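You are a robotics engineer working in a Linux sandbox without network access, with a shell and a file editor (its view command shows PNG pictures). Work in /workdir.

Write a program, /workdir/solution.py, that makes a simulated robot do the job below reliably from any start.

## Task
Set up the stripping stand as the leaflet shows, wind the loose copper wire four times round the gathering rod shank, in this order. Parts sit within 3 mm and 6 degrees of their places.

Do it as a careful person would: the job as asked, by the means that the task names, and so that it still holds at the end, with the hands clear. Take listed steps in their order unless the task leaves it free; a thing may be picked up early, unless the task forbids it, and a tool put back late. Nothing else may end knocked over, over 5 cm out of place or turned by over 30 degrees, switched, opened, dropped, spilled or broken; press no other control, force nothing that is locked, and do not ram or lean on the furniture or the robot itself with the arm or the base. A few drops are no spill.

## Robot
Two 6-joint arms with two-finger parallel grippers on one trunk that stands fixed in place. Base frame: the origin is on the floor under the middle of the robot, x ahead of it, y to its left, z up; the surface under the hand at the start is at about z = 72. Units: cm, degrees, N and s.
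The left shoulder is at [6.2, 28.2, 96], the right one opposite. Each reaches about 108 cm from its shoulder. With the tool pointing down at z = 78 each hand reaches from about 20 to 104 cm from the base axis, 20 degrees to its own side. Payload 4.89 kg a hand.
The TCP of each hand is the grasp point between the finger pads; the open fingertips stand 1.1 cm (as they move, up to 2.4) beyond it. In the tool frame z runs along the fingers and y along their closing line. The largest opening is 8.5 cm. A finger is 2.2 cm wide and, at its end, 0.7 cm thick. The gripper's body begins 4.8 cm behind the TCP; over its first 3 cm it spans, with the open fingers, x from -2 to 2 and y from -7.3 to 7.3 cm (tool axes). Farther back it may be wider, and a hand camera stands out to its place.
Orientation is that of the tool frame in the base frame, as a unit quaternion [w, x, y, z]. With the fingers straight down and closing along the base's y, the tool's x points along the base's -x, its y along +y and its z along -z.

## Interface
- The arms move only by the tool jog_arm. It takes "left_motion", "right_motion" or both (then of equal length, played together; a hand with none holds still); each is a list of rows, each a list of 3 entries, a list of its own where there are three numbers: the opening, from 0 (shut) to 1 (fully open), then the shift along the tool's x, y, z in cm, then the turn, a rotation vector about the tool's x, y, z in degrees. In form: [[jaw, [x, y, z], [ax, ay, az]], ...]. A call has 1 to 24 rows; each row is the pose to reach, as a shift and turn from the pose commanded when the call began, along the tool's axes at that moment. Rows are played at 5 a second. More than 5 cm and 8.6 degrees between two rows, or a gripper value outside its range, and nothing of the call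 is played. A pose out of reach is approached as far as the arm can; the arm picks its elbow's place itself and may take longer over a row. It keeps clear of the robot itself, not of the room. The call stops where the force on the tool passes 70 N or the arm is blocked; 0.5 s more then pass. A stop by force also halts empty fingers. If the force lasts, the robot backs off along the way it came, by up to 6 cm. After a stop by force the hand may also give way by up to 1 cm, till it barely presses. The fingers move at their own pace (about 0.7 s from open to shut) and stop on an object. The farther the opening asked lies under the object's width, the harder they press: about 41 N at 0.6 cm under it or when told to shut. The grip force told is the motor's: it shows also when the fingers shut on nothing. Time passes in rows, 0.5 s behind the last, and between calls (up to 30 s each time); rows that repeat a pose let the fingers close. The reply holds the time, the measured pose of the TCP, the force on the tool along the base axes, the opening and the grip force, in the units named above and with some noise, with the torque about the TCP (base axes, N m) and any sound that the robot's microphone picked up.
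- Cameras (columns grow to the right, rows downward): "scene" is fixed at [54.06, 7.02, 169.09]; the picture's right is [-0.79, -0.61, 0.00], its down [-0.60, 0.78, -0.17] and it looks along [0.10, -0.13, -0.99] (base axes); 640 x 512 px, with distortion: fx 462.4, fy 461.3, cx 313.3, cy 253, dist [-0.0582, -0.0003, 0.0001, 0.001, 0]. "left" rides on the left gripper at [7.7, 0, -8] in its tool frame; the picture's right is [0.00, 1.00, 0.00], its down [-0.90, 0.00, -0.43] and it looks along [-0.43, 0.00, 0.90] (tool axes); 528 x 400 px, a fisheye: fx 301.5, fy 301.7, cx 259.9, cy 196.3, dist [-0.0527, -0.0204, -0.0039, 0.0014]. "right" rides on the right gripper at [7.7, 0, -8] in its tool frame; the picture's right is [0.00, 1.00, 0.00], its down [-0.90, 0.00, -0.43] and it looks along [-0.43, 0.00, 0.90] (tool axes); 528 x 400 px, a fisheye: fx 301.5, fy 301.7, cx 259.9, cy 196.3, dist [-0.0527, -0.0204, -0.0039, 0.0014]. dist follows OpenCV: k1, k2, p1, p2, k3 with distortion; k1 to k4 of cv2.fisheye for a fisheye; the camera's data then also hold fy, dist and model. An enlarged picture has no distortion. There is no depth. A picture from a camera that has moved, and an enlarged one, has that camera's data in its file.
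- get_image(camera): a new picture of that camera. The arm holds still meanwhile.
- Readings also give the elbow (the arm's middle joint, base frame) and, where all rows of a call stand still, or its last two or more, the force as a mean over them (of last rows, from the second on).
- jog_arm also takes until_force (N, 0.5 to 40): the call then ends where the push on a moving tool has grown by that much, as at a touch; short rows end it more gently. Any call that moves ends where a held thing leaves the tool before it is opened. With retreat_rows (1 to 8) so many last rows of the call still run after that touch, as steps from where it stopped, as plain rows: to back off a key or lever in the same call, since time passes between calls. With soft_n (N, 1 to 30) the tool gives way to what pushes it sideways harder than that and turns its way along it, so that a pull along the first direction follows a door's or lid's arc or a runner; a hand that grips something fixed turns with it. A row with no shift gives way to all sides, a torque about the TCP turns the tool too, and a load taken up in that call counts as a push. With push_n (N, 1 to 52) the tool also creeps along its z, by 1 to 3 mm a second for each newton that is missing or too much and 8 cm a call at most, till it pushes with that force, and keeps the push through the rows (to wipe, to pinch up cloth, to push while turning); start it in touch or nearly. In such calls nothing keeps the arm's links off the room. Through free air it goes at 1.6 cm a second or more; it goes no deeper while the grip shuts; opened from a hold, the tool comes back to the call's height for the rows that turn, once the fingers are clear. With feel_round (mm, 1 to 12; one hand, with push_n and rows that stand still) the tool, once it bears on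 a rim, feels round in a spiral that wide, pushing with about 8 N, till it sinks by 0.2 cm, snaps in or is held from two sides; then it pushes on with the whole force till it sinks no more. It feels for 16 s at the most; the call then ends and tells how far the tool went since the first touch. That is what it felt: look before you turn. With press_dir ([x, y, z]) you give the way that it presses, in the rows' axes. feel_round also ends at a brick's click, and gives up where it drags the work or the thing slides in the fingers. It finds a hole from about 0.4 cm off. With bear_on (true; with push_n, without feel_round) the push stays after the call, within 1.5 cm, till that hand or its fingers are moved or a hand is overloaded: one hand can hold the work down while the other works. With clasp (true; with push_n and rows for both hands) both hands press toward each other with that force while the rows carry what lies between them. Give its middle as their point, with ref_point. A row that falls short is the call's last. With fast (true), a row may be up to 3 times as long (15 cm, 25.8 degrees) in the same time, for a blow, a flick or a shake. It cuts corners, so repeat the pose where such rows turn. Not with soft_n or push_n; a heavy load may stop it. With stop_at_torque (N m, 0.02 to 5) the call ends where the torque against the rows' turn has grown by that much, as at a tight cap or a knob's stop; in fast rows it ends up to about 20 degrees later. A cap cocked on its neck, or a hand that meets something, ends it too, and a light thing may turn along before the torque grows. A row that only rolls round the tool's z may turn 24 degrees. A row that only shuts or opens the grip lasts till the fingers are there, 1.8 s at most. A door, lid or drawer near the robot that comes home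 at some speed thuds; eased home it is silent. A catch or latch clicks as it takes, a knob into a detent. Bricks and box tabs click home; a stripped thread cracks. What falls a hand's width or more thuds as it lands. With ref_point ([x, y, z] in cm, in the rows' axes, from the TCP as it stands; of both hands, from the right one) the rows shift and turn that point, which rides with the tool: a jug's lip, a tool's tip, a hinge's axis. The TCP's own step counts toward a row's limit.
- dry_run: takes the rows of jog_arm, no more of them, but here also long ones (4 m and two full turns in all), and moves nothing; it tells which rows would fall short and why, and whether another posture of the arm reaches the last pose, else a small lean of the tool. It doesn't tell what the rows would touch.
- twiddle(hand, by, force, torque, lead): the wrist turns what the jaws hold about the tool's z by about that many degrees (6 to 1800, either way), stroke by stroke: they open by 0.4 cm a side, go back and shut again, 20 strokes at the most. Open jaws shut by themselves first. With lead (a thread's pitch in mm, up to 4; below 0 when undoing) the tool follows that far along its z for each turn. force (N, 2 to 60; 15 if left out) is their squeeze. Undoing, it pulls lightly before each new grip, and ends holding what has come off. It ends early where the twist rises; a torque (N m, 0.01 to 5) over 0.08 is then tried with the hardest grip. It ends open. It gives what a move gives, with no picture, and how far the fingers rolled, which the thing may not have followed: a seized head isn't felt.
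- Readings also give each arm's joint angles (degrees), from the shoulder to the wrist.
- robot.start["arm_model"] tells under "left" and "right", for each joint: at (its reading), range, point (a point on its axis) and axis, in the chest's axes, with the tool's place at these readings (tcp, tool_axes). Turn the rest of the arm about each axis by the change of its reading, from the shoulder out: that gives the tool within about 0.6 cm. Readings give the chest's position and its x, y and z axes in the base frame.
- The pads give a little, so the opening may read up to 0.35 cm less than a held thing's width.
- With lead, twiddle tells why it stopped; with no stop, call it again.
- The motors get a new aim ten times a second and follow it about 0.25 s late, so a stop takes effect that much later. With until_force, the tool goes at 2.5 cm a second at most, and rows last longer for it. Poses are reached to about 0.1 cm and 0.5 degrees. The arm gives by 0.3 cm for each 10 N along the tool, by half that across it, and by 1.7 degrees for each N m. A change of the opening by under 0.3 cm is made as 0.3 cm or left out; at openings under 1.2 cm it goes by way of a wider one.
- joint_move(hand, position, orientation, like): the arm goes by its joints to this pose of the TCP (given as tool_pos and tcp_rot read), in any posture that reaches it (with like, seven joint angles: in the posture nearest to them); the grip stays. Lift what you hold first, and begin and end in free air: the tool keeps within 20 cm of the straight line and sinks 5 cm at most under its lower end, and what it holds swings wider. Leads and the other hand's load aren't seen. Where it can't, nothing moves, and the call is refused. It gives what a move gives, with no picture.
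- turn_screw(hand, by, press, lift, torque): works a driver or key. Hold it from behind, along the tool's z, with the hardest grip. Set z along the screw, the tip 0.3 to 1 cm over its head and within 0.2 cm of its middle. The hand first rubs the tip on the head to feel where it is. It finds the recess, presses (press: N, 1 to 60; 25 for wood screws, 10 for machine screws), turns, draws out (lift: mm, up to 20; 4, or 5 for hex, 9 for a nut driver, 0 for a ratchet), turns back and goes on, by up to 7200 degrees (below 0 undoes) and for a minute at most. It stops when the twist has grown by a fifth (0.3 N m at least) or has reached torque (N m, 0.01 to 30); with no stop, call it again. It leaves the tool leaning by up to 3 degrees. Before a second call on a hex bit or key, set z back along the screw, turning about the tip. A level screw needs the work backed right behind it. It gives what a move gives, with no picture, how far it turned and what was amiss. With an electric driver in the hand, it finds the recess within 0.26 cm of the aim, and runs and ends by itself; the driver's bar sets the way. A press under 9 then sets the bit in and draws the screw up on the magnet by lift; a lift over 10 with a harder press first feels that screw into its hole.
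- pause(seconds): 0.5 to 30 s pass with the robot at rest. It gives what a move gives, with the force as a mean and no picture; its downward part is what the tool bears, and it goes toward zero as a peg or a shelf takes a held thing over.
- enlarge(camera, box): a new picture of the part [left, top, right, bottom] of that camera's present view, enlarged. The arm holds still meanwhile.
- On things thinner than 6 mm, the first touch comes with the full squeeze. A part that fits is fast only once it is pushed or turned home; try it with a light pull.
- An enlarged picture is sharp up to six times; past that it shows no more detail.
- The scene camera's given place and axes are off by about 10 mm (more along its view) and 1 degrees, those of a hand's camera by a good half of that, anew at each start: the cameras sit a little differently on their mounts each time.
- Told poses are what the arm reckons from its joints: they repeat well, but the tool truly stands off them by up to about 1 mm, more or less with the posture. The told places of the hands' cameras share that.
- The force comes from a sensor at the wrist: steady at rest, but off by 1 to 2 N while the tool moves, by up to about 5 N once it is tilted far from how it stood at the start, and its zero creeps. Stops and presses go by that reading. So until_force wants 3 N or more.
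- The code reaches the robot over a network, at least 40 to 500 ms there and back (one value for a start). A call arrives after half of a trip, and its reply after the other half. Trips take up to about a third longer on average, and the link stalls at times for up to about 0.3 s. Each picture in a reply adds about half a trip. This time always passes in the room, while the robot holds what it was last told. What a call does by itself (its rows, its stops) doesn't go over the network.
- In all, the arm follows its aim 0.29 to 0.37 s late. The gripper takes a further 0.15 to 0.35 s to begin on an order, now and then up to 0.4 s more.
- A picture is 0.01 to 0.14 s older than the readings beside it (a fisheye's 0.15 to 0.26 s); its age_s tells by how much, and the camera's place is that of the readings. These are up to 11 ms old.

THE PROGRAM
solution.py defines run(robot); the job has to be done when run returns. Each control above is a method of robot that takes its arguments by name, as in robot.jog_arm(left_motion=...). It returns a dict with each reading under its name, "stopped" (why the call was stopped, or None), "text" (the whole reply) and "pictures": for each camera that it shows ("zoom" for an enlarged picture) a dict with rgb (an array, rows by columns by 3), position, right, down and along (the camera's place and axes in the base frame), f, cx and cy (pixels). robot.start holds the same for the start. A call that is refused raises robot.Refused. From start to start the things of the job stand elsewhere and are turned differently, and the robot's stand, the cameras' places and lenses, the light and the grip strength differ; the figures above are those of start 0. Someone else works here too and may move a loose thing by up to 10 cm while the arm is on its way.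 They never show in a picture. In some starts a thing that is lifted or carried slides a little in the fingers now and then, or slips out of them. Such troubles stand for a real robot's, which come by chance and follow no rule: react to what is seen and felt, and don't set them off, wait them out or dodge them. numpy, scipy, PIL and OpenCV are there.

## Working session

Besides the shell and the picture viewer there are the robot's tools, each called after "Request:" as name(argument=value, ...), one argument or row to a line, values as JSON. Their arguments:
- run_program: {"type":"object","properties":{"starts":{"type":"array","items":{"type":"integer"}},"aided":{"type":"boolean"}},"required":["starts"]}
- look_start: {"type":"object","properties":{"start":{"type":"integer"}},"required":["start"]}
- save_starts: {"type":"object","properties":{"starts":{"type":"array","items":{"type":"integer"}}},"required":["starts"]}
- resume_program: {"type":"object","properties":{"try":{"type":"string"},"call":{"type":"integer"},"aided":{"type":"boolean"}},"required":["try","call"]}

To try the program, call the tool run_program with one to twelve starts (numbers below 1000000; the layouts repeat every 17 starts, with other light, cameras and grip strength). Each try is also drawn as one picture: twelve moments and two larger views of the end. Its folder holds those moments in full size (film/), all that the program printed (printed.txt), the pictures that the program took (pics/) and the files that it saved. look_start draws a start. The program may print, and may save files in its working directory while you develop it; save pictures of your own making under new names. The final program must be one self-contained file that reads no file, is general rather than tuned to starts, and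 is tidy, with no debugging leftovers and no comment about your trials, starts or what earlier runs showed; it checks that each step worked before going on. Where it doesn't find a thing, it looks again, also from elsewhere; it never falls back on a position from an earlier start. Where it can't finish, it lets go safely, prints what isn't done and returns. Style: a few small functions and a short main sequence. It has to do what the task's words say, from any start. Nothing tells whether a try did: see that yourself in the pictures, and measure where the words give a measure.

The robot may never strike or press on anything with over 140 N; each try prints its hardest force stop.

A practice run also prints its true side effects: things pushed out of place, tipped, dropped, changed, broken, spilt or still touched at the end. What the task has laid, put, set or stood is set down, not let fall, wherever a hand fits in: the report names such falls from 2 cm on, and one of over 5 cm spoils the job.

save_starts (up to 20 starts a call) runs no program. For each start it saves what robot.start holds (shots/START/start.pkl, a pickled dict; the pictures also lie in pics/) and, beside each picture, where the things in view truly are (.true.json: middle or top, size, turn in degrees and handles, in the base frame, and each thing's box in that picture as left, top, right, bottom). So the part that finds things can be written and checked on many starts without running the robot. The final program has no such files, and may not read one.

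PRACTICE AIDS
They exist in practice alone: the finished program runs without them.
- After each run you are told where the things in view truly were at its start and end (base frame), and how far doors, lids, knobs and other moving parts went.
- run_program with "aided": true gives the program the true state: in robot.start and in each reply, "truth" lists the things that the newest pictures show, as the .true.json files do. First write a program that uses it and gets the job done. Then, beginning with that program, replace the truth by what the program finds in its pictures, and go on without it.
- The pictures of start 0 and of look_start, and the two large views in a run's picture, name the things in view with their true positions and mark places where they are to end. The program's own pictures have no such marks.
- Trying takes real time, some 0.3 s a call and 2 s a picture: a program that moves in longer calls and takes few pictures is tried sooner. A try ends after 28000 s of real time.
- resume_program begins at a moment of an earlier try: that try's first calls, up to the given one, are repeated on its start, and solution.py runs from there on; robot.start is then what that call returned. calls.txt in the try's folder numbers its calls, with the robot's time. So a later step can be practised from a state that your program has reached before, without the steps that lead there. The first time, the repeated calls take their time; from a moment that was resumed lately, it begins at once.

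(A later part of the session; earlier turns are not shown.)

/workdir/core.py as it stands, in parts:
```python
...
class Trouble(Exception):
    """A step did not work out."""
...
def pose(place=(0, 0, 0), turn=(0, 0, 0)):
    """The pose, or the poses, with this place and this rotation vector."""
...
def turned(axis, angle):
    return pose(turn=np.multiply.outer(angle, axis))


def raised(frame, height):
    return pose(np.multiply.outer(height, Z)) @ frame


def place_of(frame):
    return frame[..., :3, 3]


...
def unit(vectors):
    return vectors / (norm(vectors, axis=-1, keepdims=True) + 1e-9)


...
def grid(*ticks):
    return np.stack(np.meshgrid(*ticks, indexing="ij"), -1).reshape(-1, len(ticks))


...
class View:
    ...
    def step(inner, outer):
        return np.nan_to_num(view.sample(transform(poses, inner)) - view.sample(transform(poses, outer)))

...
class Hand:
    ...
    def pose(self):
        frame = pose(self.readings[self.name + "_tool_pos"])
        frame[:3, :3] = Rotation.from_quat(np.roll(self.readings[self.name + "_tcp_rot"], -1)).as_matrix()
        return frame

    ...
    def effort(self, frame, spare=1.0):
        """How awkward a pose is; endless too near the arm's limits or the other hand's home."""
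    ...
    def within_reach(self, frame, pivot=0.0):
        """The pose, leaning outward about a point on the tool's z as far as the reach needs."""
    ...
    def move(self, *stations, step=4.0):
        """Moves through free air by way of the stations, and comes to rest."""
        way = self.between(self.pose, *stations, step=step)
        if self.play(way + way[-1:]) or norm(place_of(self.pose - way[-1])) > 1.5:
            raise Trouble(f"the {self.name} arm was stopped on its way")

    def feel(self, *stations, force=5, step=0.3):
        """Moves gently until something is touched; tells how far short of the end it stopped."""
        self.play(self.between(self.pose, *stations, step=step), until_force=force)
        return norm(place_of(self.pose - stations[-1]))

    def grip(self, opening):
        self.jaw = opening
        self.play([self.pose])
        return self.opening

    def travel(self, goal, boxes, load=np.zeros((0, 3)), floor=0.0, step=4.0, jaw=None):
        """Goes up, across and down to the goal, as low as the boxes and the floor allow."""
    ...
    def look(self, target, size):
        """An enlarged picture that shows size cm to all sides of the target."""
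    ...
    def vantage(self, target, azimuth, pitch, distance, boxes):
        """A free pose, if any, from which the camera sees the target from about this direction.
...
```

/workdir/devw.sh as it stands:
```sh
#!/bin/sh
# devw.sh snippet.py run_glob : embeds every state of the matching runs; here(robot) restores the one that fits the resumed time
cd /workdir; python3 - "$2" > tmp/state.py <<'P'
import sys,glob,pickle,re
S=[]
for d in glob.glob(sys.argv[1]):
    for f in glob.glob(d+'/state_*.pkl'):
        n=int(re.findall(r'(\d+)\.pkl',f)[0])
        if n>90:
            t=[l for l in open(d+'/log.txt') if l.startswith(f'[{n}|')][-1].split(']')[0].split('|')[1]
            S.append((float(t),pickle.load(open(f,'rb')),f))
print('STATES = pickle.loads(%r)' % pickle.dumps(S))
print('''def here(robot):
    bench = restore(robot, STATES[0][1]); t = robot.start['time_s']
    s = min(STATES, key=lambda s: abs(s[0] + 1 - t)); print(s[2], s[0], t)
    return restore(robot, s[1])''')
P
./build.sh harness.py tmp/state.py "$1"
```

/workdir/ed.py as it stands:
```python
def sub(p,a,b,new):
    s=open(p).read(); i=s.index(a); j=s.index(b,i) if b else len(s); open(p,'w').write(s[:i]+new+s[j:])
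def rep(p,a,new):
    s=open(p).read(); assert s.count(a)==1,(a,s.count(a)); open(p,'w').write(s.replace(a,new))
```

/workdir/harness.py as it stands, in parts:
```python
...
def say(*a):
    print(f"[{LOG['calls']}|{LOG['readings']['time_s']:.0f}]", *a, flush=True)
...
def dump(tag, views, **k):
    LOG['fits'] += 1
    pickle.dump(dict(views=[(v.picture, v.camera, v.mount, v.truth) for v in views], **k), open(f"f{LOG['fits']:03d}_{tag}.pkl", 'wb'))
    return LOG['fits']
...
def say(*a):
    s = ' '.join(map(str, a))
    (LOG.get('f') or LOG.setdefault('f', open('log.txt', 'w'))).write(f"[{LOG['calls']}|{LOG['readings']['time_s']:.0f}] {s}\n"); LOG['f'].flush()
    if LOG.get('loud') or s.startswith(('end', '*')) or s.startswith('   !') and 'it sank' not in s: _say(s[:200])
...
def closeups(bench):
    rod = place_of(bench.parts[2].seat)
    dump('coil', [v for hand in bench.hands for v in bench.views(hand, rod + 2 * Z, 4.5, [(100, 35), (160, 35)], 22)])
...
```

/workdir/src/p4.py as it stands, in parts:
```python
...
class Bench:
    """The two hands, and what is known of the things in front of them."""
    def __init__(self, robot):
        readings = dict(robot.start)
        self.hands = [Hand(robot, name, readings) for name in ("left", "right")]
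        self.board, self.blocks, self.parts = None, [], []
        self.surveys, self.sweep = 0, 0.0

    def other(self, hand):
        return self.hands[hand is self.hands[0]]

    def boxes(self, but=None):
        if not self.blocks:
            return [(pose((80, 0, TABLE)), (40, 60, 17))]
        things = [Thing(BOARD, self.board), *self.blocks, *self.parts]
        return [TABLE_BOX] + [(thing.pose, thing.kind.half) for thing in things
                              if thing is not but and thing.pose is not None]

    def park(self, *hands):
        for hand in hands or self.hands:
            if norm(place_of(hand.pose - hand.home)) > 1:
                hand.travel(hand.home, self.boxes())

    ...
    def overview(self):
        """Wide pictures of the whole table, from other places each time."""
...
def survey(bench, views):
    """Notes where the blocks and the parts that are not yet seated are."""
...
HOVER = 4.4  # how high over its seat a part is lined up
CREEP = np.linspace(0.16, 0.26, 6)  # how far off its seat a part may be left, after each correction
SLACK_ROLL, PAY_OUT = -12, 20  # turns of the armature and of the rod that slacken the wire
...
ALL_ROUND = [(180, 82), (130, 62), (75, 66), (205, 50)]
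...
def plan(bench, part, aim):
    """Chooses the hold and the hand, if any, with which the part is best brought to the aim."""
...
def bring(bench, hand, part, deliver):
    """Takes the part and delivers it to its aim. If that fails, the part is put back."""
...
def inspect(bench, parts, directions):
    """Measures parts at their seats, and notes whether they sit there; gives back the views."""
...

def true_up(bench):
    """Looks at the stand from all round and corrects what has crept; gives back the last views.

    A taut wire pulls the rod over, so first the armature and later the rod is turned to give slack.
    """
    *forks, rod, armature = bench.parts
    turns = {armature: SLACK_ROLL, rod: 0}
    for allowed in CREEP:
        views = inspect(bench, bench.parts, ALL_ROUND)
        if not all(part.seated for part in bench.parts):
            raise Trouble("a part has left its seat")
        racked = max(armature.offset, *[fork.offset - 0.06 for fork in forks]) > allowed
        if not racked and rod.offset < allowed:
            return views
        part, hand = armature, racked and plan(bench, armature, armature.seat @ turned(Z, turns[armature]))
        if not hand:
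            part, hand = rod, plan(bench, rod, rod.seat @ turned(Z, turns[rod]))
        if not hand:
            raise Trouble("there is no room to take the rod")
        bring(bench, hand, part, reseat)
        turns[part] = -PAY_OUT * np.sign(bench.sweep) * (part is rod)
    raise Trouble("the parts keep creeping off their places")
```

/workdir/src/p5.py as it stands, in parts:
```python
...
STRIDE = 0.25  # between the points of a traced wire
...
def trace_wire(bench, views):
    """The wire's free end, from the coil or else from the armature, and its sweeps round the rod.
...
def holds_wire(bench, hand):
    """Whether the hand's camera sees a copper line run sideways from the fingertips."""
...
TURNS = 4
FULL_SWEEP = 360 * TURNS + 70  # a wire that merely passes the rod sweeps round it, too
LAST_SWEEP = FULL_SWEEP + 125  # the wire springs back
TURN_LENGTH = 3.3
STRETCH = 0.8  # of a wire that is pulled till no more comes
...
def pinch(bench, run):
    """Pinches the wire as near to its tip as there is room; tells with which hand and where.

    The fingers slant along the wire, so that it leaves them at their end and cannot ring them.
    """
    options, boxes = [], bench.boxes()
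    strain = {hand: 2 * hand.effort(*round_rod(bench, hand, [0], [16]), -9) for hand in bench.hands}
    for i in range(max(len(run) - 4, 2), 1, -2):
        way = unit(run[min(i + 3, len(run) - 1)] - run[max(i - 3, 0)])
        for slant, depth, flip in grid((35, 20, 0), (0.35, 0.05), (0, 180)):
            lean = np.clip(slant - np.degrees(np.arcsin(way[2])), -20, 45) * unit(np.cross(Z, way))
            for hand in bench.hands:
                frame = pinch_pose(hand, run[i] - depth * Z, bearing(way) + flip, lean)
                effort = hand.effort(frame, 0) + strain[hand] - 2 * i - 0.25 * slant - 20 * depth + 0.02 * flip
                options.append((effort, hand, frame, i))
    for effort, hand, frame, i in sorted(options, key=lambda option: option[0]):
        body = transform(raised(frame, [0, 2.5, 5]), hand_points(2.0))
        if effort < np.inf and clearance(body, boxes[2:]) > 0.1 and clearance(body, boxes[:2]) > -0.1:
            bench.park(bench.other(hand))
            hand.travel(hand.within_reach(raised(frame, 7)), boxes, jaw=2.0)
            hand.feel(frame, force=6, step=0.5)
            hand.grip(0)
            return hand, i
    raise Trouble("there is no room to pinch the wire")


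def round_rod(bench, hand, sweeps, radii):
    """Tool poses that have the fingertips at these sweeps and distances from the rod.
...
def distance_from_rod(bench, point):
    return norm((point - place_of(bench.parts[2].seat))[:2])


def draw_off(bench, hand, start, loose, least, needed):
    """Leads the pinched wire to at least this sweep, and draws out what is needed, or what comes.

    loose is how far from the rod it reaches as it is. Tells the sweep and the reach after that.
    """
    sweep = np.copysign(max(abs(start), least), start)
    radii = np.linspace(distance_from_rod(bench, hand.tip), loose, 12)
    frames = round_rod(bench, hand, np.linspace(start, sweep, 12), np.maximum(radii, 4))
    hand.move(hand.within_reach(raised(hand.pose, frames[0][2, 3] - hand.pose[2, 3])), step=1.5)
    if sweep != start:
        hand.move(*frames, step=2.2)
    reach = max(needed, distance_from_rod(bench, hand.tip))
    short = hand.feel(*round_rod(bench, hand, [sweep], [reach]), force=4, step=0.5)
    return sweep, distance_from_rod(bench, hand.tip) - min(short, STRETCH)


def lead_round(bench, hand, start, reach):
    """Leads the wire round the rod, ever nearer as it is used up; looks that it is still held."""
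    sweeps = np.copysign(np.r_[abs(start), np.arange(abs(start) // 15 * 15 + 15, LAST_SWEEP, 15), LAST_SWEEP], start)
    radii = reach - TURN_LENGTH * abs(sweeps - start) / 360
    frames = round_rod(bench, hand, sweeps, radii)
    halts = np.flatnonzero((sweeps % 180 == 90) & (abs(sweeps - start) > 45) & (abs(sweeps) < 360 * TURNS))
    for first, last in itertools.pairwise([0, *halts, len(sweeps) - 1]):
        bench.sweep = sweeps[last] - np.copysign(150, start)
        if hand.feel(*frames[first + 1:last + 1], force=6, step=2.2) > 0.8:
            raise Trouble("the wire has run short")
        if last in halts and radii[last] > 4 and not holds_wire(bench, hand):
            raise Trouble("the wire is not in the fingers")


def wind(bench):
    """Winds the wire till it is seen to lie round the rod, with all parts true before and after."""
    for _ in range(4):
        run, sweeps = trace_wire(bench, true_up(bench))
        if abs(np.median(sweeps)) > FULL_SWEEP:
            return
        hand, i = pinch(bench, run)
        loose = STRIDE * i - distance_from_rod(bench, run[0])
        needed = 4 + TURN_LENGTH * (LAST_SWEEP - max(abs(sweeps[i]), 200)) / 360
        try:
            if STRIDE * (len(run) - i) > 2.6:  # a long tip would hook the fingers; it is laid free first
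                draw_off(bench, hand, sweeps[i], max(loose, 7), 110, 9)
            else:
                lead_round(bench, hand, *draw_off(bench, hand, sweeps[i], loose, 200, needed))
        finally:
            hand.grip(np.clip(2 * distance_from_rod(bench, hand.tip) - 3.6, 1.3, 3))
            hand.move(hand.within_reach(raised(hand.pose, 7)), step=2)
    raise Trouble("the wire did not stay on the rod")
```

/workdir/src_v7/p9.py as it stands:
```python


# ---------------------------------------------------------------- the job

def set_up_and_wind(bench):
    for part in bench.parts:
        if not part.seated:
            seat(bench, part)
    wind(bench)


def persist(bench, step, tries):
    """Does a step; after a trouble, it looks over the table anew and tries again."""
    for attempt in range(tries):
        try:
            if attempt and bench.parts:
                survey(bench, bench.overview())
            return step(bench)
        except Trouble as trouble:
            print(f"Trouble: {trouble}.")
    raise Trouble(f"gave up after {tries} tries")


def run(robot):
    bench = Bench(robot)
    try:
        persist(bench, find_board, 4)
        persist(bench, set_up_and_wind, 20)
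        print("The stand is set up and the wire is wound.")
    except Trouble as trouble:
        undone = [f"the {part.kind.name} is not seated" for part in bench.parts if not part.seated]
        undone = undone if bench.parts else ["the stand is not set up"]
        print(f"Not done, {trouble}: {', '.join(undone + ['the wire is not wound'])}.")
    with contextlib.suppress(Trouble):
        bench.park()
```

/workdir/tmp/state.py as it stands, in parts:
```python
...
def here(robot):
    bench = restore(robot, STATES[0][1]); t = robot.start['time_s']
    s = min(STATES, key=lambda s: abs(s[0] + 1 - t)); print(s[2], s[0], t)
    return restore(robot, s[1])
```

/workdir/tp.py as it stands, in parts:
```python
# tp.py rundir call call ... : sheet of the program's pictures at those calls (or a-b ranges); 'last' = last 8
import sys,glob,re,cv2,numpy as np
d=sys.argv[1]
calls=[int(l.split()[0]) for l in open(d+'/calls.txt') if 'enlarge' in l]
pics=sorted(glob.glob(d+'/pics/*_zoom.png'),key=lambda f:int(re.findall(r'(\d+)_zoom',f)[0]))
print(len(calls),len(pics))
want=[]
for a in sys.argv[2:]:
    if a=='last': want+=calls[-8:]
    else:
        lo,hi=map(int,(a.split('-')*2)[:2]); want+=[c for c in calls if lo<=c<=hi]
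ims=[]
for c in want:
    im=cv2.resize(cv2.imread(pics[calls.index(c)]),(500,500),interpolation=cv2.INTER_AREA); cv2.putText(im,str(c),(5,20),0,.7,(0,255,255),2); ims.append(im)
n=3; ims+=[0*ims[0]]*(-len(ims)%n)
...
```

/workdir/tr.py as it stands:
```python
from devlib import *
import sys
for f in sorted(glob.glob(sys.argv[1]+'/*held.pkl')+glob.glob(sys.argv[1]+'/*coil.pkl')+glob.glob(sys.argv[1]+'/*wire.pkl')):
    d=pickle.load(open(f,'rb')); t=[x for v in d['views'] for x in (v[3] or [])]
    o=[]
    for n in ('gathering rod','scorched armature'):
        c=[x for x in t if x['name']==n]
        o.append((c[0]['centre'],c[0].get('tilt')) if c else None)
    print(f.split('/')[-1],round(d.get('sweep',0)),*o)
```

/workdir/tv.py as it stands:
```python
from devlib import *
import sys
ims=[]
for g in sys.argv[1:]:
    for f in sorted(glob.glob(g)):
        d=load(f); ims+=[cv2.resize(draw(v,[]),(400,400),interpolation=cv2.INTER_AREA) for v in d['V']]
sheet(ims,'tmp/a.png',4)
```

```bash
cd /workdir && sed -n '/trace1 /,/seen/p' runs/047_start62/log.txt | cut -c1-140; python3 tr.py runs/047_start62;  python3 tv.py 'runs/047_start62/*held.pkl' 'runs/047_start62/*coil.pkl'
```

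```text
[48|481] * trace1 len 18.0 sweep 21..52 tip [ 8.9 11.4 -1.2]
[50|493]   feel right short 0.04 [0.6, 0.7, 0.4] 2.01
[51|495]   pinch right 1.0 from tip, yaw -10 lean [ 5. -8.  0.]
[55|505]   feel right short 3.39 [0.4, 0.8, 0.2] 0.0
[55|505] * drawn start 54 loose 11.1 -> [200.  13.] [0.4, 0.8, 0.2]
[56|512]   feel right short 0.11 [-0.1, 0.8, 0.2] 0.0
[57|512]   held True 120 [  0.  -12.4   4.8] [ 0.  0. -0.] [-0.1, 0.8, 0.2]
[59|529]   feel right short 0.03 [0.1, 0.0, 0.4] 0.0
[60|529]   held True 300 [-0.  10.7  4.8] [ 0.  0. -0.] [0.1, 0.0, 0.4]
[62|543]   feel right short 0.08 [-0.2, 0.3, 0.6] 0.0
[63|543]   held True 480 [ 0.1 -9.   4.9] [-0. -0.  0.] [-0.2, 0.3, 0.6]
[64|555]   feel right short 0.11 [0.1, 0.1, -0.2] 0.0
[65|555]   held True 660 [0.  7.4 4.9] [ 0. -0.  0.] [0.1, 0.1, -0.2]
[66|564]   feel right short 0.07 [-0.2, -0.5, 0.5] 0.0
[67|564]   held True 840 [ 0.  -5.8  4.8] [ 0.  0. -0.] [-0.2, -0.5, 0.5]
[68|572]   feel right short 0.06 [0.9, -0.2, 0.3] 0.0
[69|572]   held False 1020 [0.  4.1 4.8] [-0. -0.  0.] [0.9, -0.2, 0.3]
[81|595] ===== wind
[102|647] * seen 0.11,0.12 0.15,-0.17 0.25,-0.15 -0.16,-0.29 true 0.20,-0.14 -0.10,-0.32
f001_wire.pkl 0 ([78.8, -4.0, 80.5], 0) ([87.4, -4.5, 79.6], 1)
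f002_held.pkl 120 ([78.8, -4.4, 80.6], 3) ([87.2, -4.8, 79.6], 126)
f003_held.pkl 300 ([79.1, -3.7, 80.6], 3) ([87.2, -4.8, 79.6], 126)
f004_held.pkl 480 ([79.1, -4.3, 80.6], 3) ([87.2, -4.8, 79.6], 132)
f005_held.pkl 660 ([79.1, -3.7, 80.6], 3) ([87.2, -4.8, 79.6], 132)
f006_held.pkl 840 ([79.2, -4.0, 80.6], 3) ([87.2, -4.8, 79.6], 136)
f007_held.pkl 1020 ([78.9, -3.6, 80.6], 3) ([87.2, -4.8, 79.6], 137)
f011_wire.pkl 1020 ([79.0, -4.1, 80.6], 1) ([87.2, -4.6, 79.6], 144)
f012_coil.pkl 0 ([79.0, -4.1, 80.6], 1) ([87.2, -4.6, 79.6], 144)
```

View /workdir/tmp/a.png

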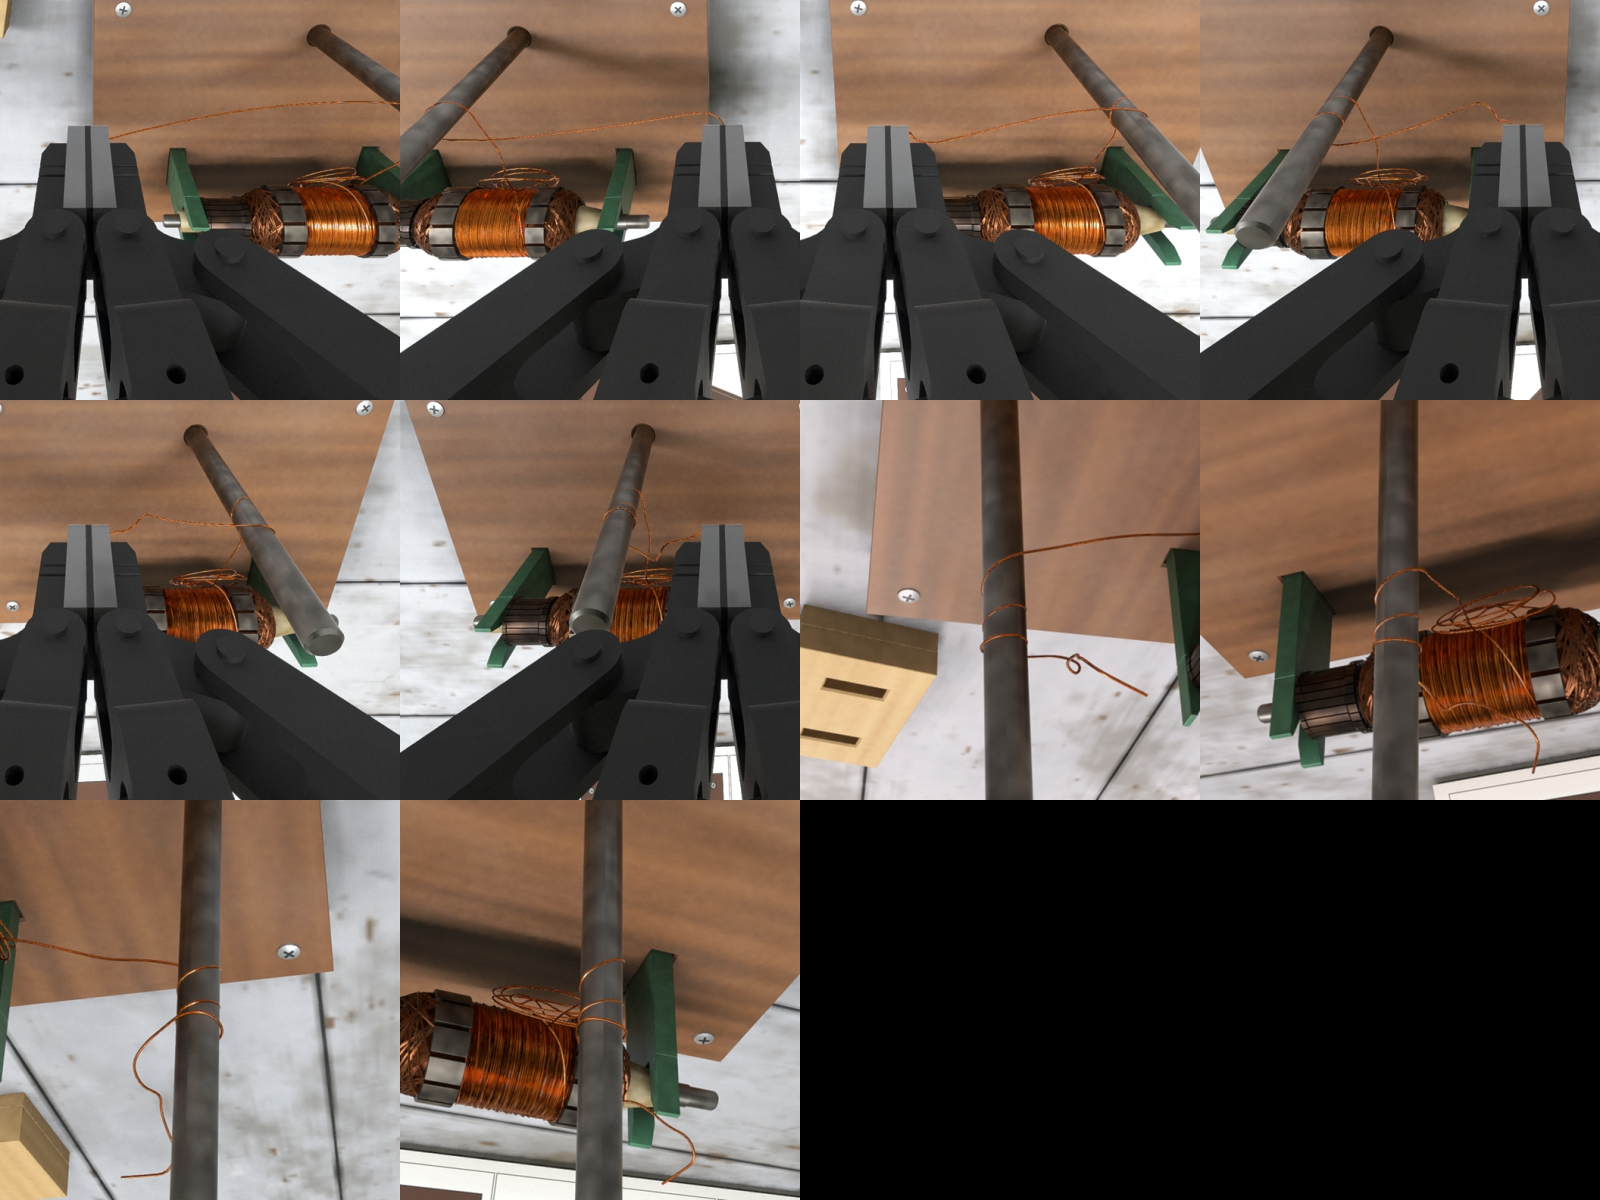

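```bash
cd /workdir && python3 - <<'E'
from ed import *
p='src/p4.py'
rep(p,"CREEP = np.linspace(0.16, 0.26, 6)  # how far off its seat a part may be left, after each correction","CREEP = [*np.linspace(0.16, 0.27, 9), np.inf]  # how far off its seat a part may be left, look by look")
sub(p,"def true_up(",None,'''def correct(bench, racked, done):
    """Sets the armature on racked forks, or else the rod, back true; adds it to the list done.

    A taut wire pulls the rod over, so first the armature and later the rod is turned to give slack.
    """
    *_, rod, armature = bench.parts
    roll = SLACK_ROLL * (armature not in done)
    pulled = rod in done and (inv(rod.seat) @ rod.pose)[0, 3] > 0.1
    for part, angle in [(armature, roll)] * racked + [(rod, -PAY_OUT * np.sign(bench.sweep) * pulled)]:
        if hand := plan(bench, part, part.seat @ turned(Z, angle)):
            done.append(part)
            return bring(bench, hand, part, reseat)
    raise Trouble("there is no room to take the rod")


def true_up(bench):
    """Looks at the stand from all round and corrects what has crept; gives back the last views."""
    (*forks, rod, armature), done = bench.parts, []
    for allowed in CREEP:
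        views = inspect(bench, bench.parts, ALL_ROUND)
        if not all(part.seated for part in bench.parts):
            raise Trouble("a part has left its seat")
        racked = bool(max(armature.offset, *[fork.offset - 0.06 for fork in forks]) > allowed)
        if not racked and rod.offset < allowed:
            return views
        correct(bench, racked, done)
''')
rep(p,"        self.surveys, self.sweep = 0, 0.0\n","        self.surveys, self.sweep, self.wound = 0, 0.0, False\n")
p='src/p5.py'
rep(p,'''    reach = max(needed, distance_from_rod(bench, hand.tip))
    short = hand.feel(*round_rod(bench, hand, [sweep], [reach]), force=4, step=0.5)
''','''    goal, = round_rod(bench, hand, [sweep], [max(needed, distance_from_rod(bench, hand.tip))])
    if (short := hand.feel(goal, force=4, step=0.5)) > STRETCH:
        short = hand.feel(goal, force=4, step=0.5)
''')
sub(p,"def lead_round(",None,'''def lead_round(bench, hand, start, reach):
    """Leads the wire round the rod, ever nearer as it is used up; looks that it is still held."""
    sweeps = np.copysign(np.r_[abs(start), np.arange(abs(start) // 15 * 15 + 15, LAST_SWEEP, 15), LAST_SWEEP], start)
    radii = reach - TURN_LENGTH * abs(sweeps - start) / 360
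    frames, seen = round_rod(bench, hand, sweeps, radii), [True]
    halts = np.flatnonzero((sweeps % 180 == 90) & (abs(sweeps - start) > 45) & (abs(sweeps) < 360 * TURNS))
    for first, last in itertools.pairwise([0, *halts, len(sweeps) - 1]):
        bench.sweep = sweeps[last] - np.copysign(150, start)
        if hand.feel(*frames[first + 1:last + 1], force=6, step=2.2) > 0.8:
            raise Trouble("the wire has run short")
        seen.append(last not in halts or radii[last] < 4.5 or holds_wire(bench, hand))
        if not any(seen[-2:]):
            bench.sweep -= np.copysign(180, start)
            raise Trouble("the wire is not in the fingers")


def wind_by_tip(bench, run, sweeps):
    """Pinches the free end and leads it round the rod. A tip that cannot be reached, and would
    hook the fingers, is only laid free."""
    hand, i = pinch(bench, run)
    loose = STRIDE * i - distance_from_rod(bench, run[0])
    needed = 4 + TURN_LENGTH * (LAST_SWEEP - max(abs(sweeps[i]), 200)) / 360
    try:
        if STRIDE * (len(run) - i) > 2.6:
            draw_off(bench, hand, sweeps[i], max(loose, 7), 110, 9)
        else:
            lead_round(bench, hand, *draw_off(bench, hand, sweeps[i], loose, 200, needed))
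    finally:
        hand.grip(np.clip(2 * distance_from_rod(bench, hand.tip) - 3.6, 1.3, 3))
        hand.move(hand.within_reach(raised(hand.pose, 7)), step=2)


def push_round(bench, sweeps):
    """Pushes an end that is too short to be pinched on round the rod, with shut fingers."""
    sense = np.sign(sweeps[0])
    steps = sense * np.arange(abs(sweeps).min() - 80, min(abs(np.median(sweeps)) + 240, LAST_SWEEP - 30), 10)
    ways = {hand: raised(round_rod(bench, hand, steps, np.full(len(steps), 2.1)), -0.6) for hand in bench.hands}
    hand = min(ways, key=lambda hand: hand.effort(ways[hand], -9).max())
    bench.park(bench.other(hand))
    hand.travel(hand.within_reach(raised(ways[hand][0], 7)), bench.boxes(), jaw=0)
    bench.sweep = steps[-1] - 90 * sense
    hand.feel(*ways[hand], *ways[hand][:-5:-1], force=6, step=0.5)
    hand.move(hand.within_reach(raised(hand.pose, 7)), step=2)


def wind(bench):
    """Winds the wire till it is seen to lie round the rod, with all parts true before and after."""
    for _ in range(5):
        run, sweeps = trace_wire(bench, true_up(bench))
        sweep = abs(np.median(sweeps))
        bench.wound = sweep > FULL_SWEEP
        if bench.wound:
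            return
        if sweep > FULL_SWEEP - 500:
            push_round(bench, sweeps)
        else:
            wind_by_tip(bench, run, sweeps)
    raise Trouble("the wire did not stay on the rod")
''')
p='src/p9.py'
sub(p,"def run(",None,'''def undone(bench):
    """What is left of the job, in words."""
    faults = [] if bench.parts else ["the stand is not set up"]
    for part in bench.parts:
        if not part.seated:
            faults.append(f"the {part.kind.name} is not seated")
        elif part.offset > 0.3:
            faults.append(f"the {part.kind.name} sits {10 * part.offset:.1f} mm off its place")
    return faults if bench.wound else faults + ["the wire is not wound"]


def run(robot):
    bench = Bench(robot)
    if persist(bench, find_board, 4):
        persist(bench, set_up_and_wind, 20)
    with contextlib.suppress(Trouble):
        bench.park()
    faults = undone(bench)
    print(f"Not done: {', '.join(faults)}." if faults else "The stand is set up and the wire is wound.")
''')
sub(p,"def persist(","def undone(",'''def persist(bench, step, tries):
    """Does a step, and tells whether it worked. After a trouble, it looks over the table anew."""
    for attempt in range(tries):
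        try:
            if attempt and bench.parts:
                survey(bench, bench.overview())
            step(bench)
            return True
        except Trouble as trouble:
            print(f"Trouble: {trouble}.")
    return False


''')
E
cat > tmp/snip2.py <<'E'
def _run(robot):
    bench = here(robot)
    try:
        persist(bench, set_up_and_wind, 2); print(undone(bench))
    finally:
        closeups(bench); bench.park()
E
./devw.sh tmp/snip2.py 'runs/047_start62'; grep -n "" runs/047_start62/calls.txt | sed -n '337,342p'
```

```text
1190 main.py
337:337 858.9 s jog_arm
338:338 860.9 s jog_arm
339:339 861.0 s enlarge
340:340 870.6 s jog_arm
341:341 875.6 s jog_arm
342:342 875.7 s enlarge
```

Request:
resume_program(
  try="runs/047_start62",
  call=339,
  aided=true,
)

```text
start 62: the program ran to its end; ended at 1725 s after 326 calls; force stops 0; side effects: none; picture: runs/048_start62/film.png
truly, at the start (base frame, cm): stand fork middle [75.4, -22.7, 77.2], turned -101.0 degrees; stand fork middle [74.5, -27.6, 77.2], turned -101.0 degrees; gathering rod middle [95.1, 20.4, 80.5], turned -88.0 degrees; scorched armature middle [74.5, 11.9, 73.8], turned 48.0 degrees; loose copper wire middle [72.4, 10.3, 73.6]; gathering rod shank top [95.1, 20.4, 80.5], turned -88.0 degrees; slotted block middle [75.0, -25.2, 73.1], turned -101.0 degrees
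truly, at the end (base frame, cm): stand fork middle [87.3, 0.8, 77.0], turned -90.0 degrees; stand fork middle [87.3, -10.9, 77.0], turned -90.0 degrees; gathering rod middle [78.9, -4.1, 80.6], turned -143.0 degrees; scorched armature middle [87.3, -4.6, 79.6], turned -90.0 degrees; loose copper wire middle [84.3, -3.4, 79.6]; gathering rod shank top [78.9, -4.1, 80.6], turned -29.0 degrees; slotted block middle [75.1, -25.3, 73.1], turned -102.0 degrees
runs/047_start62/state_193.pkl 861.0 862.1
[23|914] * seen 0.12,-0.02 0.13,0.01 0.15,-0.04 -0.09,-0.12 true 0.20,-0.04 -0.10,-0.12
[23|914] * trace1 len 5.25 sweep 1077..1129 tip [2.2 2.5 5.5]
[49|991] * seen 0.13,-0.01 0.10,-0.01 0.13,-0.08 -0.06,-0.13 true 0.10,-0.04 -0.10,-0.22
[49|991] * trace2 len 3.75 sweep 1120..1130 tip [2.2 2.6 5.5]
[75|1067] * seen 0.13,-0.04 0.14,-0.00 0.15,-0.13 -0.12,-0.16 true 0.20,-0.14 -0.10,-0.22
[106|1141] * seen 0.12,-0.05 0.14,0.04 0.16,-0.08 -0.08,-0.06 true 0.20,-0.14 -0.00,-0.12
[136|1212] * seen 0.13,-0.05 0.14,-0.05 0.05,-0.05 -0.09,-0.21 true -0.00,-0.04 -0.10,-0.22
[167|1286] * seen 0.10,-0.03 0.17,0.01 0.28,-0.10 -0.09,-0.08 true 0.30,-0.04 -0.00,-0.12
[197|1356] * seen 0.11,-0.03 0.17,0.00 0.13,-0.03 -0.09,-0.07 true 0.10,-0.04 -0.00,-0.12
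[197|1356] * trace7 len 4.25 sweep 1076..1141 tip [1.5 2.6 4.9]
[223|1433] * seen 0.12,-0.03 0.16,-0.00 0.15,-0.04 -0.10,-0.06 true 0.10,-0.04 -0.00,-0.12
[223|1433] * trace8 len 1.75 sweep 1079..1105 tip [1.6 0.7 3.9]
[249|1510] * seen 0.10,-0.04 0.18,-0.00 0.16,-0.12 -0.07,-0.06 true 0.20,-0.04 -0.00,-0.12
[279|1581] * seen 0.12,-0.04 0.16,-0.02 0.12,-0.02 -0.05,-0.07 true 0.10,-0.04 -0.00,-0.12
[279|1581] * trace10 len 2.75 sweep 1081..1131 tip [1.3 1.6 3.9]
Trouble: the wire did not stay on the rod.
[315|1679] * seen 0.11,-0.04 0.16,0.00 0.13,-0.07 -0.08,-0.07 true 0.10,-0.04 -0.00,-0.12
Trouble: the wire's free end was not found.
['the wire is not wound']
[326|1725] end real 1199s pictures 101
```

```bash
cd /workdir && grep -v fit runs/048_start62/log.txt | cut -c1-140 | grep -A1 trace;  python3 tv.py 'runs/048_start62/*coil.pkl'; sed -n '360,370p' runs/048_start62/calls.txt
```

```text
[23|914] * trace1 len 5.25 sweep 1077..1129 tip [2.2 2.5 5.5]
[27|938]   feel right short 0.03 [0.4, 0.2, 0.1] 0.0
--
[49|991] * trace2 len 3.75 sweep 1120..1130 tip [2.2 2.6 5.5]
[53|1014]   feel right short 0.08 [0.4, 0.3, 0.0] 0.0
--
[197|1356] * trace7 len 4.25 sweep 1076..1141 tip [1.5 2.6 4.9]
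[201|1380]   feel right short 0.10 [0.2, 0.3, -0.7] 0.0
--
[223|1433] * trace8 len 1.75 sweep 1079..1105 tip [1.6 0.7 3.9]
[227|1457]   feel right short 0.05 [0.1, -0.6, -0.7] 0.0
--
[279|1581] * trace10 len 2.75 sweep 1081..1131 tip [1.3 1.6 3.9]
[283|1606]   feel right short 0.06 [-0.3, -0.5, -0.1] 0.0
360 912.0 s jog_arm
361 913.8 s jog_arm
362 913.9 s enlarge
363 924.5 s jog_arm
364 929.6 s jog_arm
365 934.8 s jog_arm
366 937.7 s jog_arm
367 939.5 s jog_arm
368 943.4 s jog_arm
369 948.6 s jog_arm
370 948.7 s enlarge
```

View /workdir/tmp/a.png

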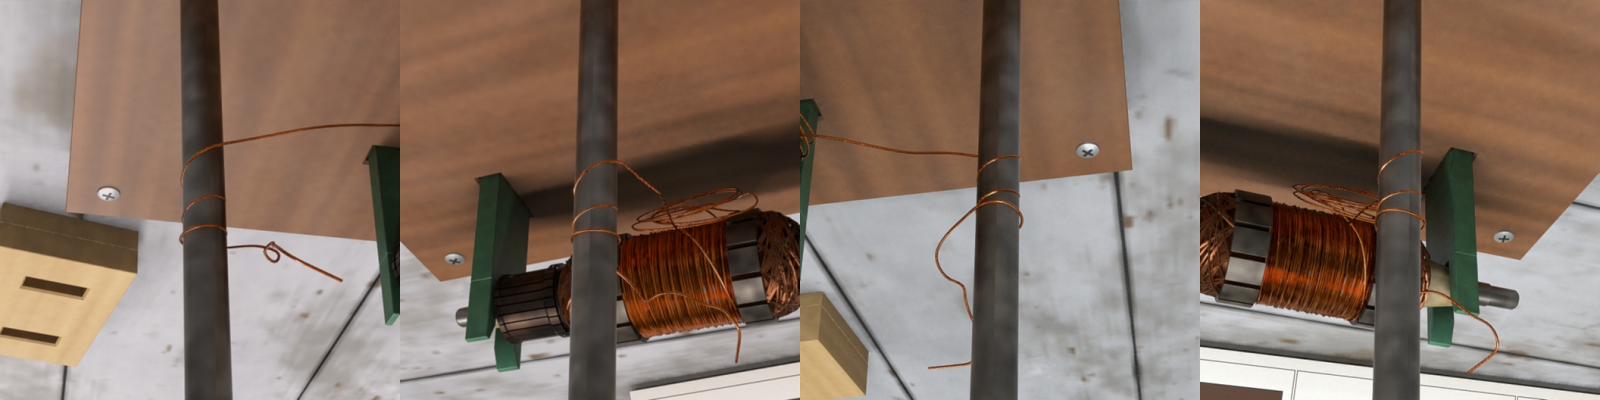

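```bash
cd /workdir && python3 - <<'E'
from ed import *
p='src/p5.py'
sub(p,"def push_round(",None,'''def wind(bench):
    """Winds the wire till it is seen to lie round the rod, with all parts true before and after."""
    for _ in range(4):
        run, sweeps = trace_wire(bench, true_up(bench))
        bench.wound = abs(np.median(sweeps)) > FULL_SWEEP
        if bench.wound:
            return
        wind_by_tip(bench, run, sweeps)
    raise Trouble("the wire did not stay on the rod")
''')
rep(p,"grid((35, 20, 0), (0.35, 0.05), (0, 180))","grid((35, 20, 0, -25), (0.35, 0.05), (0, 180))")
rep(p,"way[2])), -20, 45)","way[2])), min(slant - 10, -20), 45)")
E
cat tw3.py; ./devw.sh tmp/snip2.py 'runs/047_start62'
```

```text
from devlib import *
import sys,types,core
r=types.SimpleNamespace(start={'left_opening':8.5,'right_opening':8.5})
def cv_(bench,d,m): raise Trouble('needs more views %s'%m.round(1))
core.close_views=cv_
for f in sorted(sum([glob.glob(g) for g in sys.argv[1:]],[])):
    d=load(f); st=pickle.load(open(sorted(glob.glob(f.rsplit('/',1)[0]+'/state_1??.pkl'))[0],'rb'))
    b=Bench(r); b.board=d['board']; b.blocks=[Thing(k,p) for k,p in zip((FORK_BLOCK,ROD_BLOCK),st['blocks'])]
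    b.parts=[Thing(k,p,s) for k,p,s in zip((FORK,FORK,ROD,ARMATURE),d['parts'],d['seats'])]; b.sweep=d['sweep']
    try:
        run,sw=trace_wire(b,d['V']); print(f[5:],round(b.sweep),'len',len(run)/4,sw[0].round(),np.median(sw).round(),sw[-1].round(),transform(inv(b.parts[2].seat),run[[0,-1]]).round(1).tolist())
    except Trouble as t: print(f[5:],round(b.sweep),t)
1173 main.py
```

Request:
resume_program(
  try="runs/047_start62",
  call=339,
  aided=true,
)

```text
start 62: the program ran to its end; ended at 1415 s after 219 calls; force stops 0; side effects: none; picture: runs/049_start62/film.png
truly, at the start (base frame, cm): stand fork middle [75.4, -22.7, 77.2], turned -101.0 degrees; stand fork middle [74.5, -27.6, 77.2], turned -101.0 degrees; gathering rod middle [95.1, 20.4, 80.5], turned -88.0 degrees; scorched armature middle [74.5, 11.9, 73.8], turned 48.0 degrees; loose copper wire middle [72.4, 10.3, 73.6]; gathering rod shank top [95.1, 20.4, 80.5], turned -88.0 degrees; slotted block middle [75.0, -25.2, 73.1], turned -101.0 degrees
truly, at the end (base frame, cm): stand fork middle [87.3, 1.0, 77.0], turned -90.0 degrees; stand fork middle [87.3, -11.0, 77.0], turned -90.0 degrees; gathering rod middle [80.6, -5.7, 75.3], turned -90.0 degrees; scorched armature middle [87.2, -4.8, 79.6], turned -90.0 degrees; loose copper wire middle [84.3, -4.0, 77.0]; gathering rod shank top [80.6, -5.7, 75.3], turned 180.0 degrees; slotted block middle [75.1, -25.3, 73.1], turned -102.0 degrees
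runs/047_start62/state_193.pkl 861.0 862.2
[23|914] * seen 0.10,-0.02 0.15,-0.00 0.15,-0.07 -0.10,-0.13 true 0.20,-0.04 -0.10,-0.12
[54|990] * seen 0.11,-0.04 0.14,0.01 0.23,-0.07 -0.06,-0.02 true 0.20,-0.04 -0.00,-0.02
[84|1061] * seen 0.09,-0.07 0.16,0.01 0.21,-0.13 -0.05,-0.02 true 0.20,-0.14 -0.00,-0.02
[114|1132] * seen 0.10,-0.04 0.14,0.01 0.15,-0.04 -0.08,0.00 true 0.10,-0.04 -0.00,-0.02
[114|1132] * trace4 len 2.75 sweep 1077..1129 tip [1.4 1.6 4.1]
Trouble: there is no room to pinch the wire.
[145|1212] * seen 0.09,-0.07 0.14,0.00 0.16,-0.04 -0.07,-0.02 true 0.10,-0.04 -0.00,-0.02
[175|1282] * seen 0.11,-0.03 0.14,0.00 0.13,-0.01 -0.06,-0.02 true 0.10,-0.04 -0.00,-0.02
[175|1282] * trace6 len 3.5 sweep 1120..1131 tip [2.1 2.6 5.5]
[181|1306] * drawn start 1146 loose 0.3 -> [1145.5    5.3] [0.3, 0.0, -0.2]
[208|1382] * seen 0.07,0.12 0.07,-0.16 0.13,-0.01! -0.15,-0.28 true 1.80,-1.64 -0.10,-0.32
Trouble: a part has left its seat.
['the rod is not seated', 'the armature sits 3.2 mm off its place', 'the wire is not wound']
[219|1415] end real 516s pictures 68
```

```bash
cd /workdir && grep -v fit runs/049_start62/log.txt | cut -c1-200 | sed -n '/trace6/,$p';  python3 tp.py runs/049_start62 last; sed -n '514,530p' runs/049_start62/calls.txt; ls runs/049_start62/film runs/049_start62/pics | tail -30 | tr '\n' ' '
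```

```text
[175|1282] * trace6 len 3.5 sweep 1120..1131 tip [2.1 2.6 5.5]
[177|1300]   feel right short 0.06 [0.6, 0.3, -0.7] 2.05
[178|1301]   pinch right 1.5 from tip, yaw 52 lean [10. -8.  0.]
[180|1305]   feel right short 3.16 [0.3, 0.1, -0.2] 0.0
[181|1306]   feel right short 2.58 [0.3, 0.0, -0.2] 0.0
[181|1306] * drawn start 1146 loose 0.3 -> [1145.5    5.3] [0.3, 0.0, -0.2]
[182|1314]   feel right short 0.04 [-0.9, 1.0, -0.2] 0.0
[184|1324]   feel right short 0.09 [1.9, 1.6, -0.5] 0.0
[208|1382] * seen 0.07,0.12 0.07,-0.16 0.13,-0.01! -0.15,-0.28 true 1.80,-1.64 -0.10,-0.32
[219|1415] end real 516s pictures 68
175 69
514 1282.3 s enlarge
515 1296.0 s jog_arm
516 1299.8 s jog_arm
517 1301.3 s jog_arm
518 1302.5 s jog_arm
519 1304.8 s jog_arm
520 1306.2 s jog_arm
521 1313.7 s jog_arm
522 1319.5 s jog_arm
523 1324.3 s jog_arm
524 1325.6 s jog_arm
525 1327.3 s jog_arm
526 1332.5 s jog_arm
527 1334.7 s jog_arm
528 1339.9 s jog_arm
529 1340.0 s enlarge
530 1345.2 s jog_arm
568_zoom.json 568_zoom.png 570_zoom.json 570_zoom.png 573_zoom.json 573_zoom.png 589_zoom.json 589_zoom.png 592_zoom.json 592_zoom.png 594_zoom.json 594_zoom.png 597_zoom.json 597_zoom.png 600_zoom.json 600_zoom.png 602_zoom.json 602_zoom.png 604_zoom.json 604_zoom.png 607_zoom.json 607_zoom.png 611_zoom.json 611_zoom.png 613_zoom.json 613_zoom.png 616_zoom.json 616_zoom.png 618_zoom.json 618_zoom.png Traceback (most recent call last):
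  File "/workdir/tp.py", line 14, in <module>
    im=cv2.resize(cv2.imread(pics[calls.index(c)]),(500,500),interpolation=cv2.INTER_AREA); cv2.putText(im,str(c),(5,20),0,.7,(0,255,255),2); ims.append(im)
                             ~~~~^^^^^^^^^^^^^^^^
IndexError: list index out of range
```

```bash
cd /workdir && sed -i 's/^print(len(calls),len(pics))/calls=calls[-len(pics):]/' tp.py && python3 tp.py runs/049_start62 529-541
```

```text
(no output)
```

View /workdir/tmp/a.png

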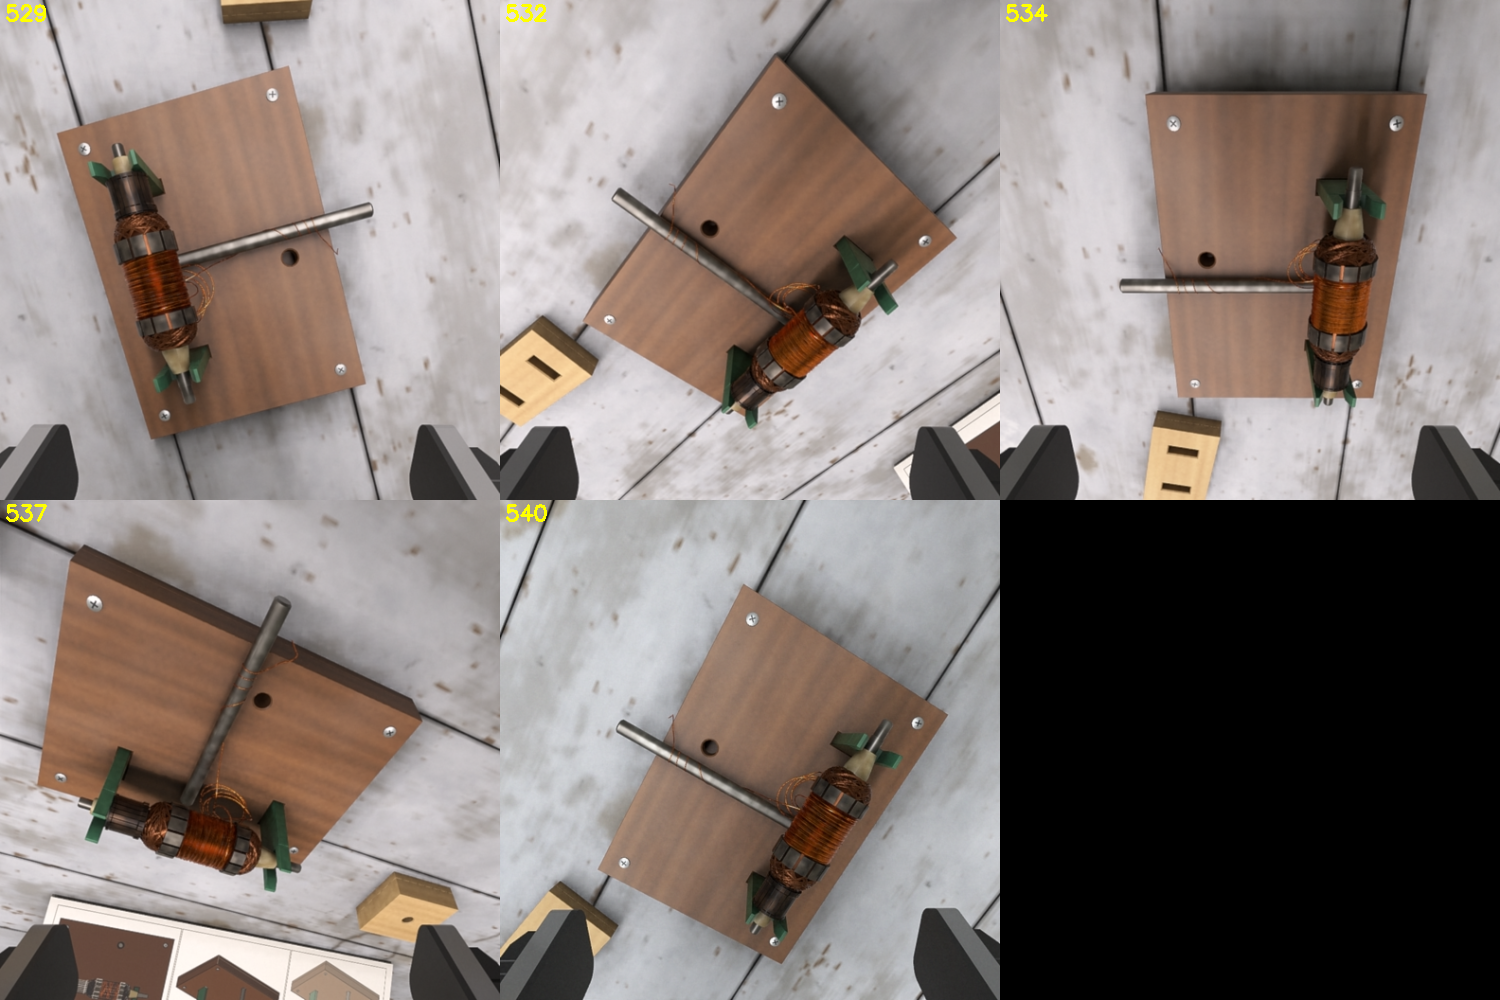

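```bash
cd /workdir && python3 - <<'E'
from ed import *
p='src/p5.py'
rep(p,'''        hand.grip(np.clip(2 * distance_from_rod(bench, hand.tip) - 3.6, 1.3, 3))
        hand.move(hand.within_reach(raised(hand.pose, 7)), step=2)
''','''        let_go_of_wire(bench, hand)
''')
rep(p,"def wind_by_tip(",'''def let_go_of_wire(bench, hand):
    """Opens, and slides off the wire edgewise before rising, so that the rod is not drawn out."""
    outward, edgewise = hand.tip - place_of(bench.parts[2].seat), unit(hand.pose[:3, 0] * (1, 1, 0))
    hand.grip(np.clip(2 * norm(outward[:2]) - 3.6, 1.3, 3))
    hand.feel(pose(np.copysign(3.5, outward @ edgewise) * edgewise) @ hand.pose, force=8, step=0.5)
    hand.move(hand.within_reach(raised(hand.pose, 7)), step=2)


def wind_by_tip(''')
E
cat > tmp/snip4.py <<'E'
def show(bench, tag):
    v = bench.hands[0].look(place_of(bench.parts[2].seat) + 3 * Z, 8); dump('side', [v])
    say('*', tag, [(x['centre'], x.get('tilt')) for x in v.truth if x['name'] == 'gathering rod'])
def _run(robot):
    bench = here(robot)
    left, right = bench.hands
    rod = place_of(bench.parts[2].seat)
    frame = left.vantage(rod + 3 * Z, 100, 25, 38, [(pose(rod - 40 * Y), (80, 55, 80))] + bench.boxes(but=bench.parts[2]))
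    left.travel(frame, bench.boxes()); show(bench, 'end')
    grip, feel = right.grip, right.feel
    right.grip = lambda *a: (grip(*a), show(bench, 'open'))
    right.feel = lambda *a, **k: (feel(*a, **k), show(bench, 'slid'))
    let_go_of_wire(bench, right); show(bench, 'up')
    closeups(bench); bench.park()
E
./devw.sh tmp/snip4.py 'runs/047_start62'
```

```text
1180 main.py
```

Request:
resume_program(
  try="runs/049_start62",
  call=523,
  aided=true,
)

```text
start 62: the program ran to its end; ended at 1370 s after 22 calls; force stops 0; side effects: none; picture: runs/050_start62/film.png
truly, at the start (base frame, cm): stand fork middle [75.4, -22.7, 77.2], turned -101.0 degrees; stand fork middle [74.5, -27.6, 77.2], turned -101.0 degrees; gathering rod middle [95.1, 20.4, 80.5], turned -88.0 degrees; scorched armature middle [74.5, 11.9, 73.8], turned 48.0 degrees; loose copper wire middle [72.4, 10.3, 73.6]; gathering rod shank top [95.1, 20.4, 80.5], turned -88.0 degrees; slotted block middle [75.0, -25.2, 73.1], turned -101.0 degrees
truly, at the end (base frame, cm): stand fork middle [87.3, 1.0, 77.0], turned -90.0 degrees; stand fork middle [87.3, -11.0, 77.0], turned -90.0 degrees; gathering rod middle [79.0, -4.3, 80.6], turned -150.0 degrees; scorched armature middle [87.2, -4.8, 79.6], turned -89.0 degrees; loose copper wire middle [83.3, -3.3, 80.5]; gathering rod shank top [79.0, -4.3, 80.6], turned -49.0 degrees; slotted block middle [75.1, -25.3, 73.1], turned -102.0 degrees
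runs/047_start62/state_193.pkl 861.0 1325.4
[4|1331] * end [([78.7, -4.4, 80.6], 3)]
[6|1333] * open [([78.7, -4.1, 80.6], 1)]
[8|1335] * slid [([78.4, -4.0, 80.6], 3)]
[10|1337] * up [([79.0, -4.3, 80.6], 3)]
[22|1370] end real 425s pictures 8
```

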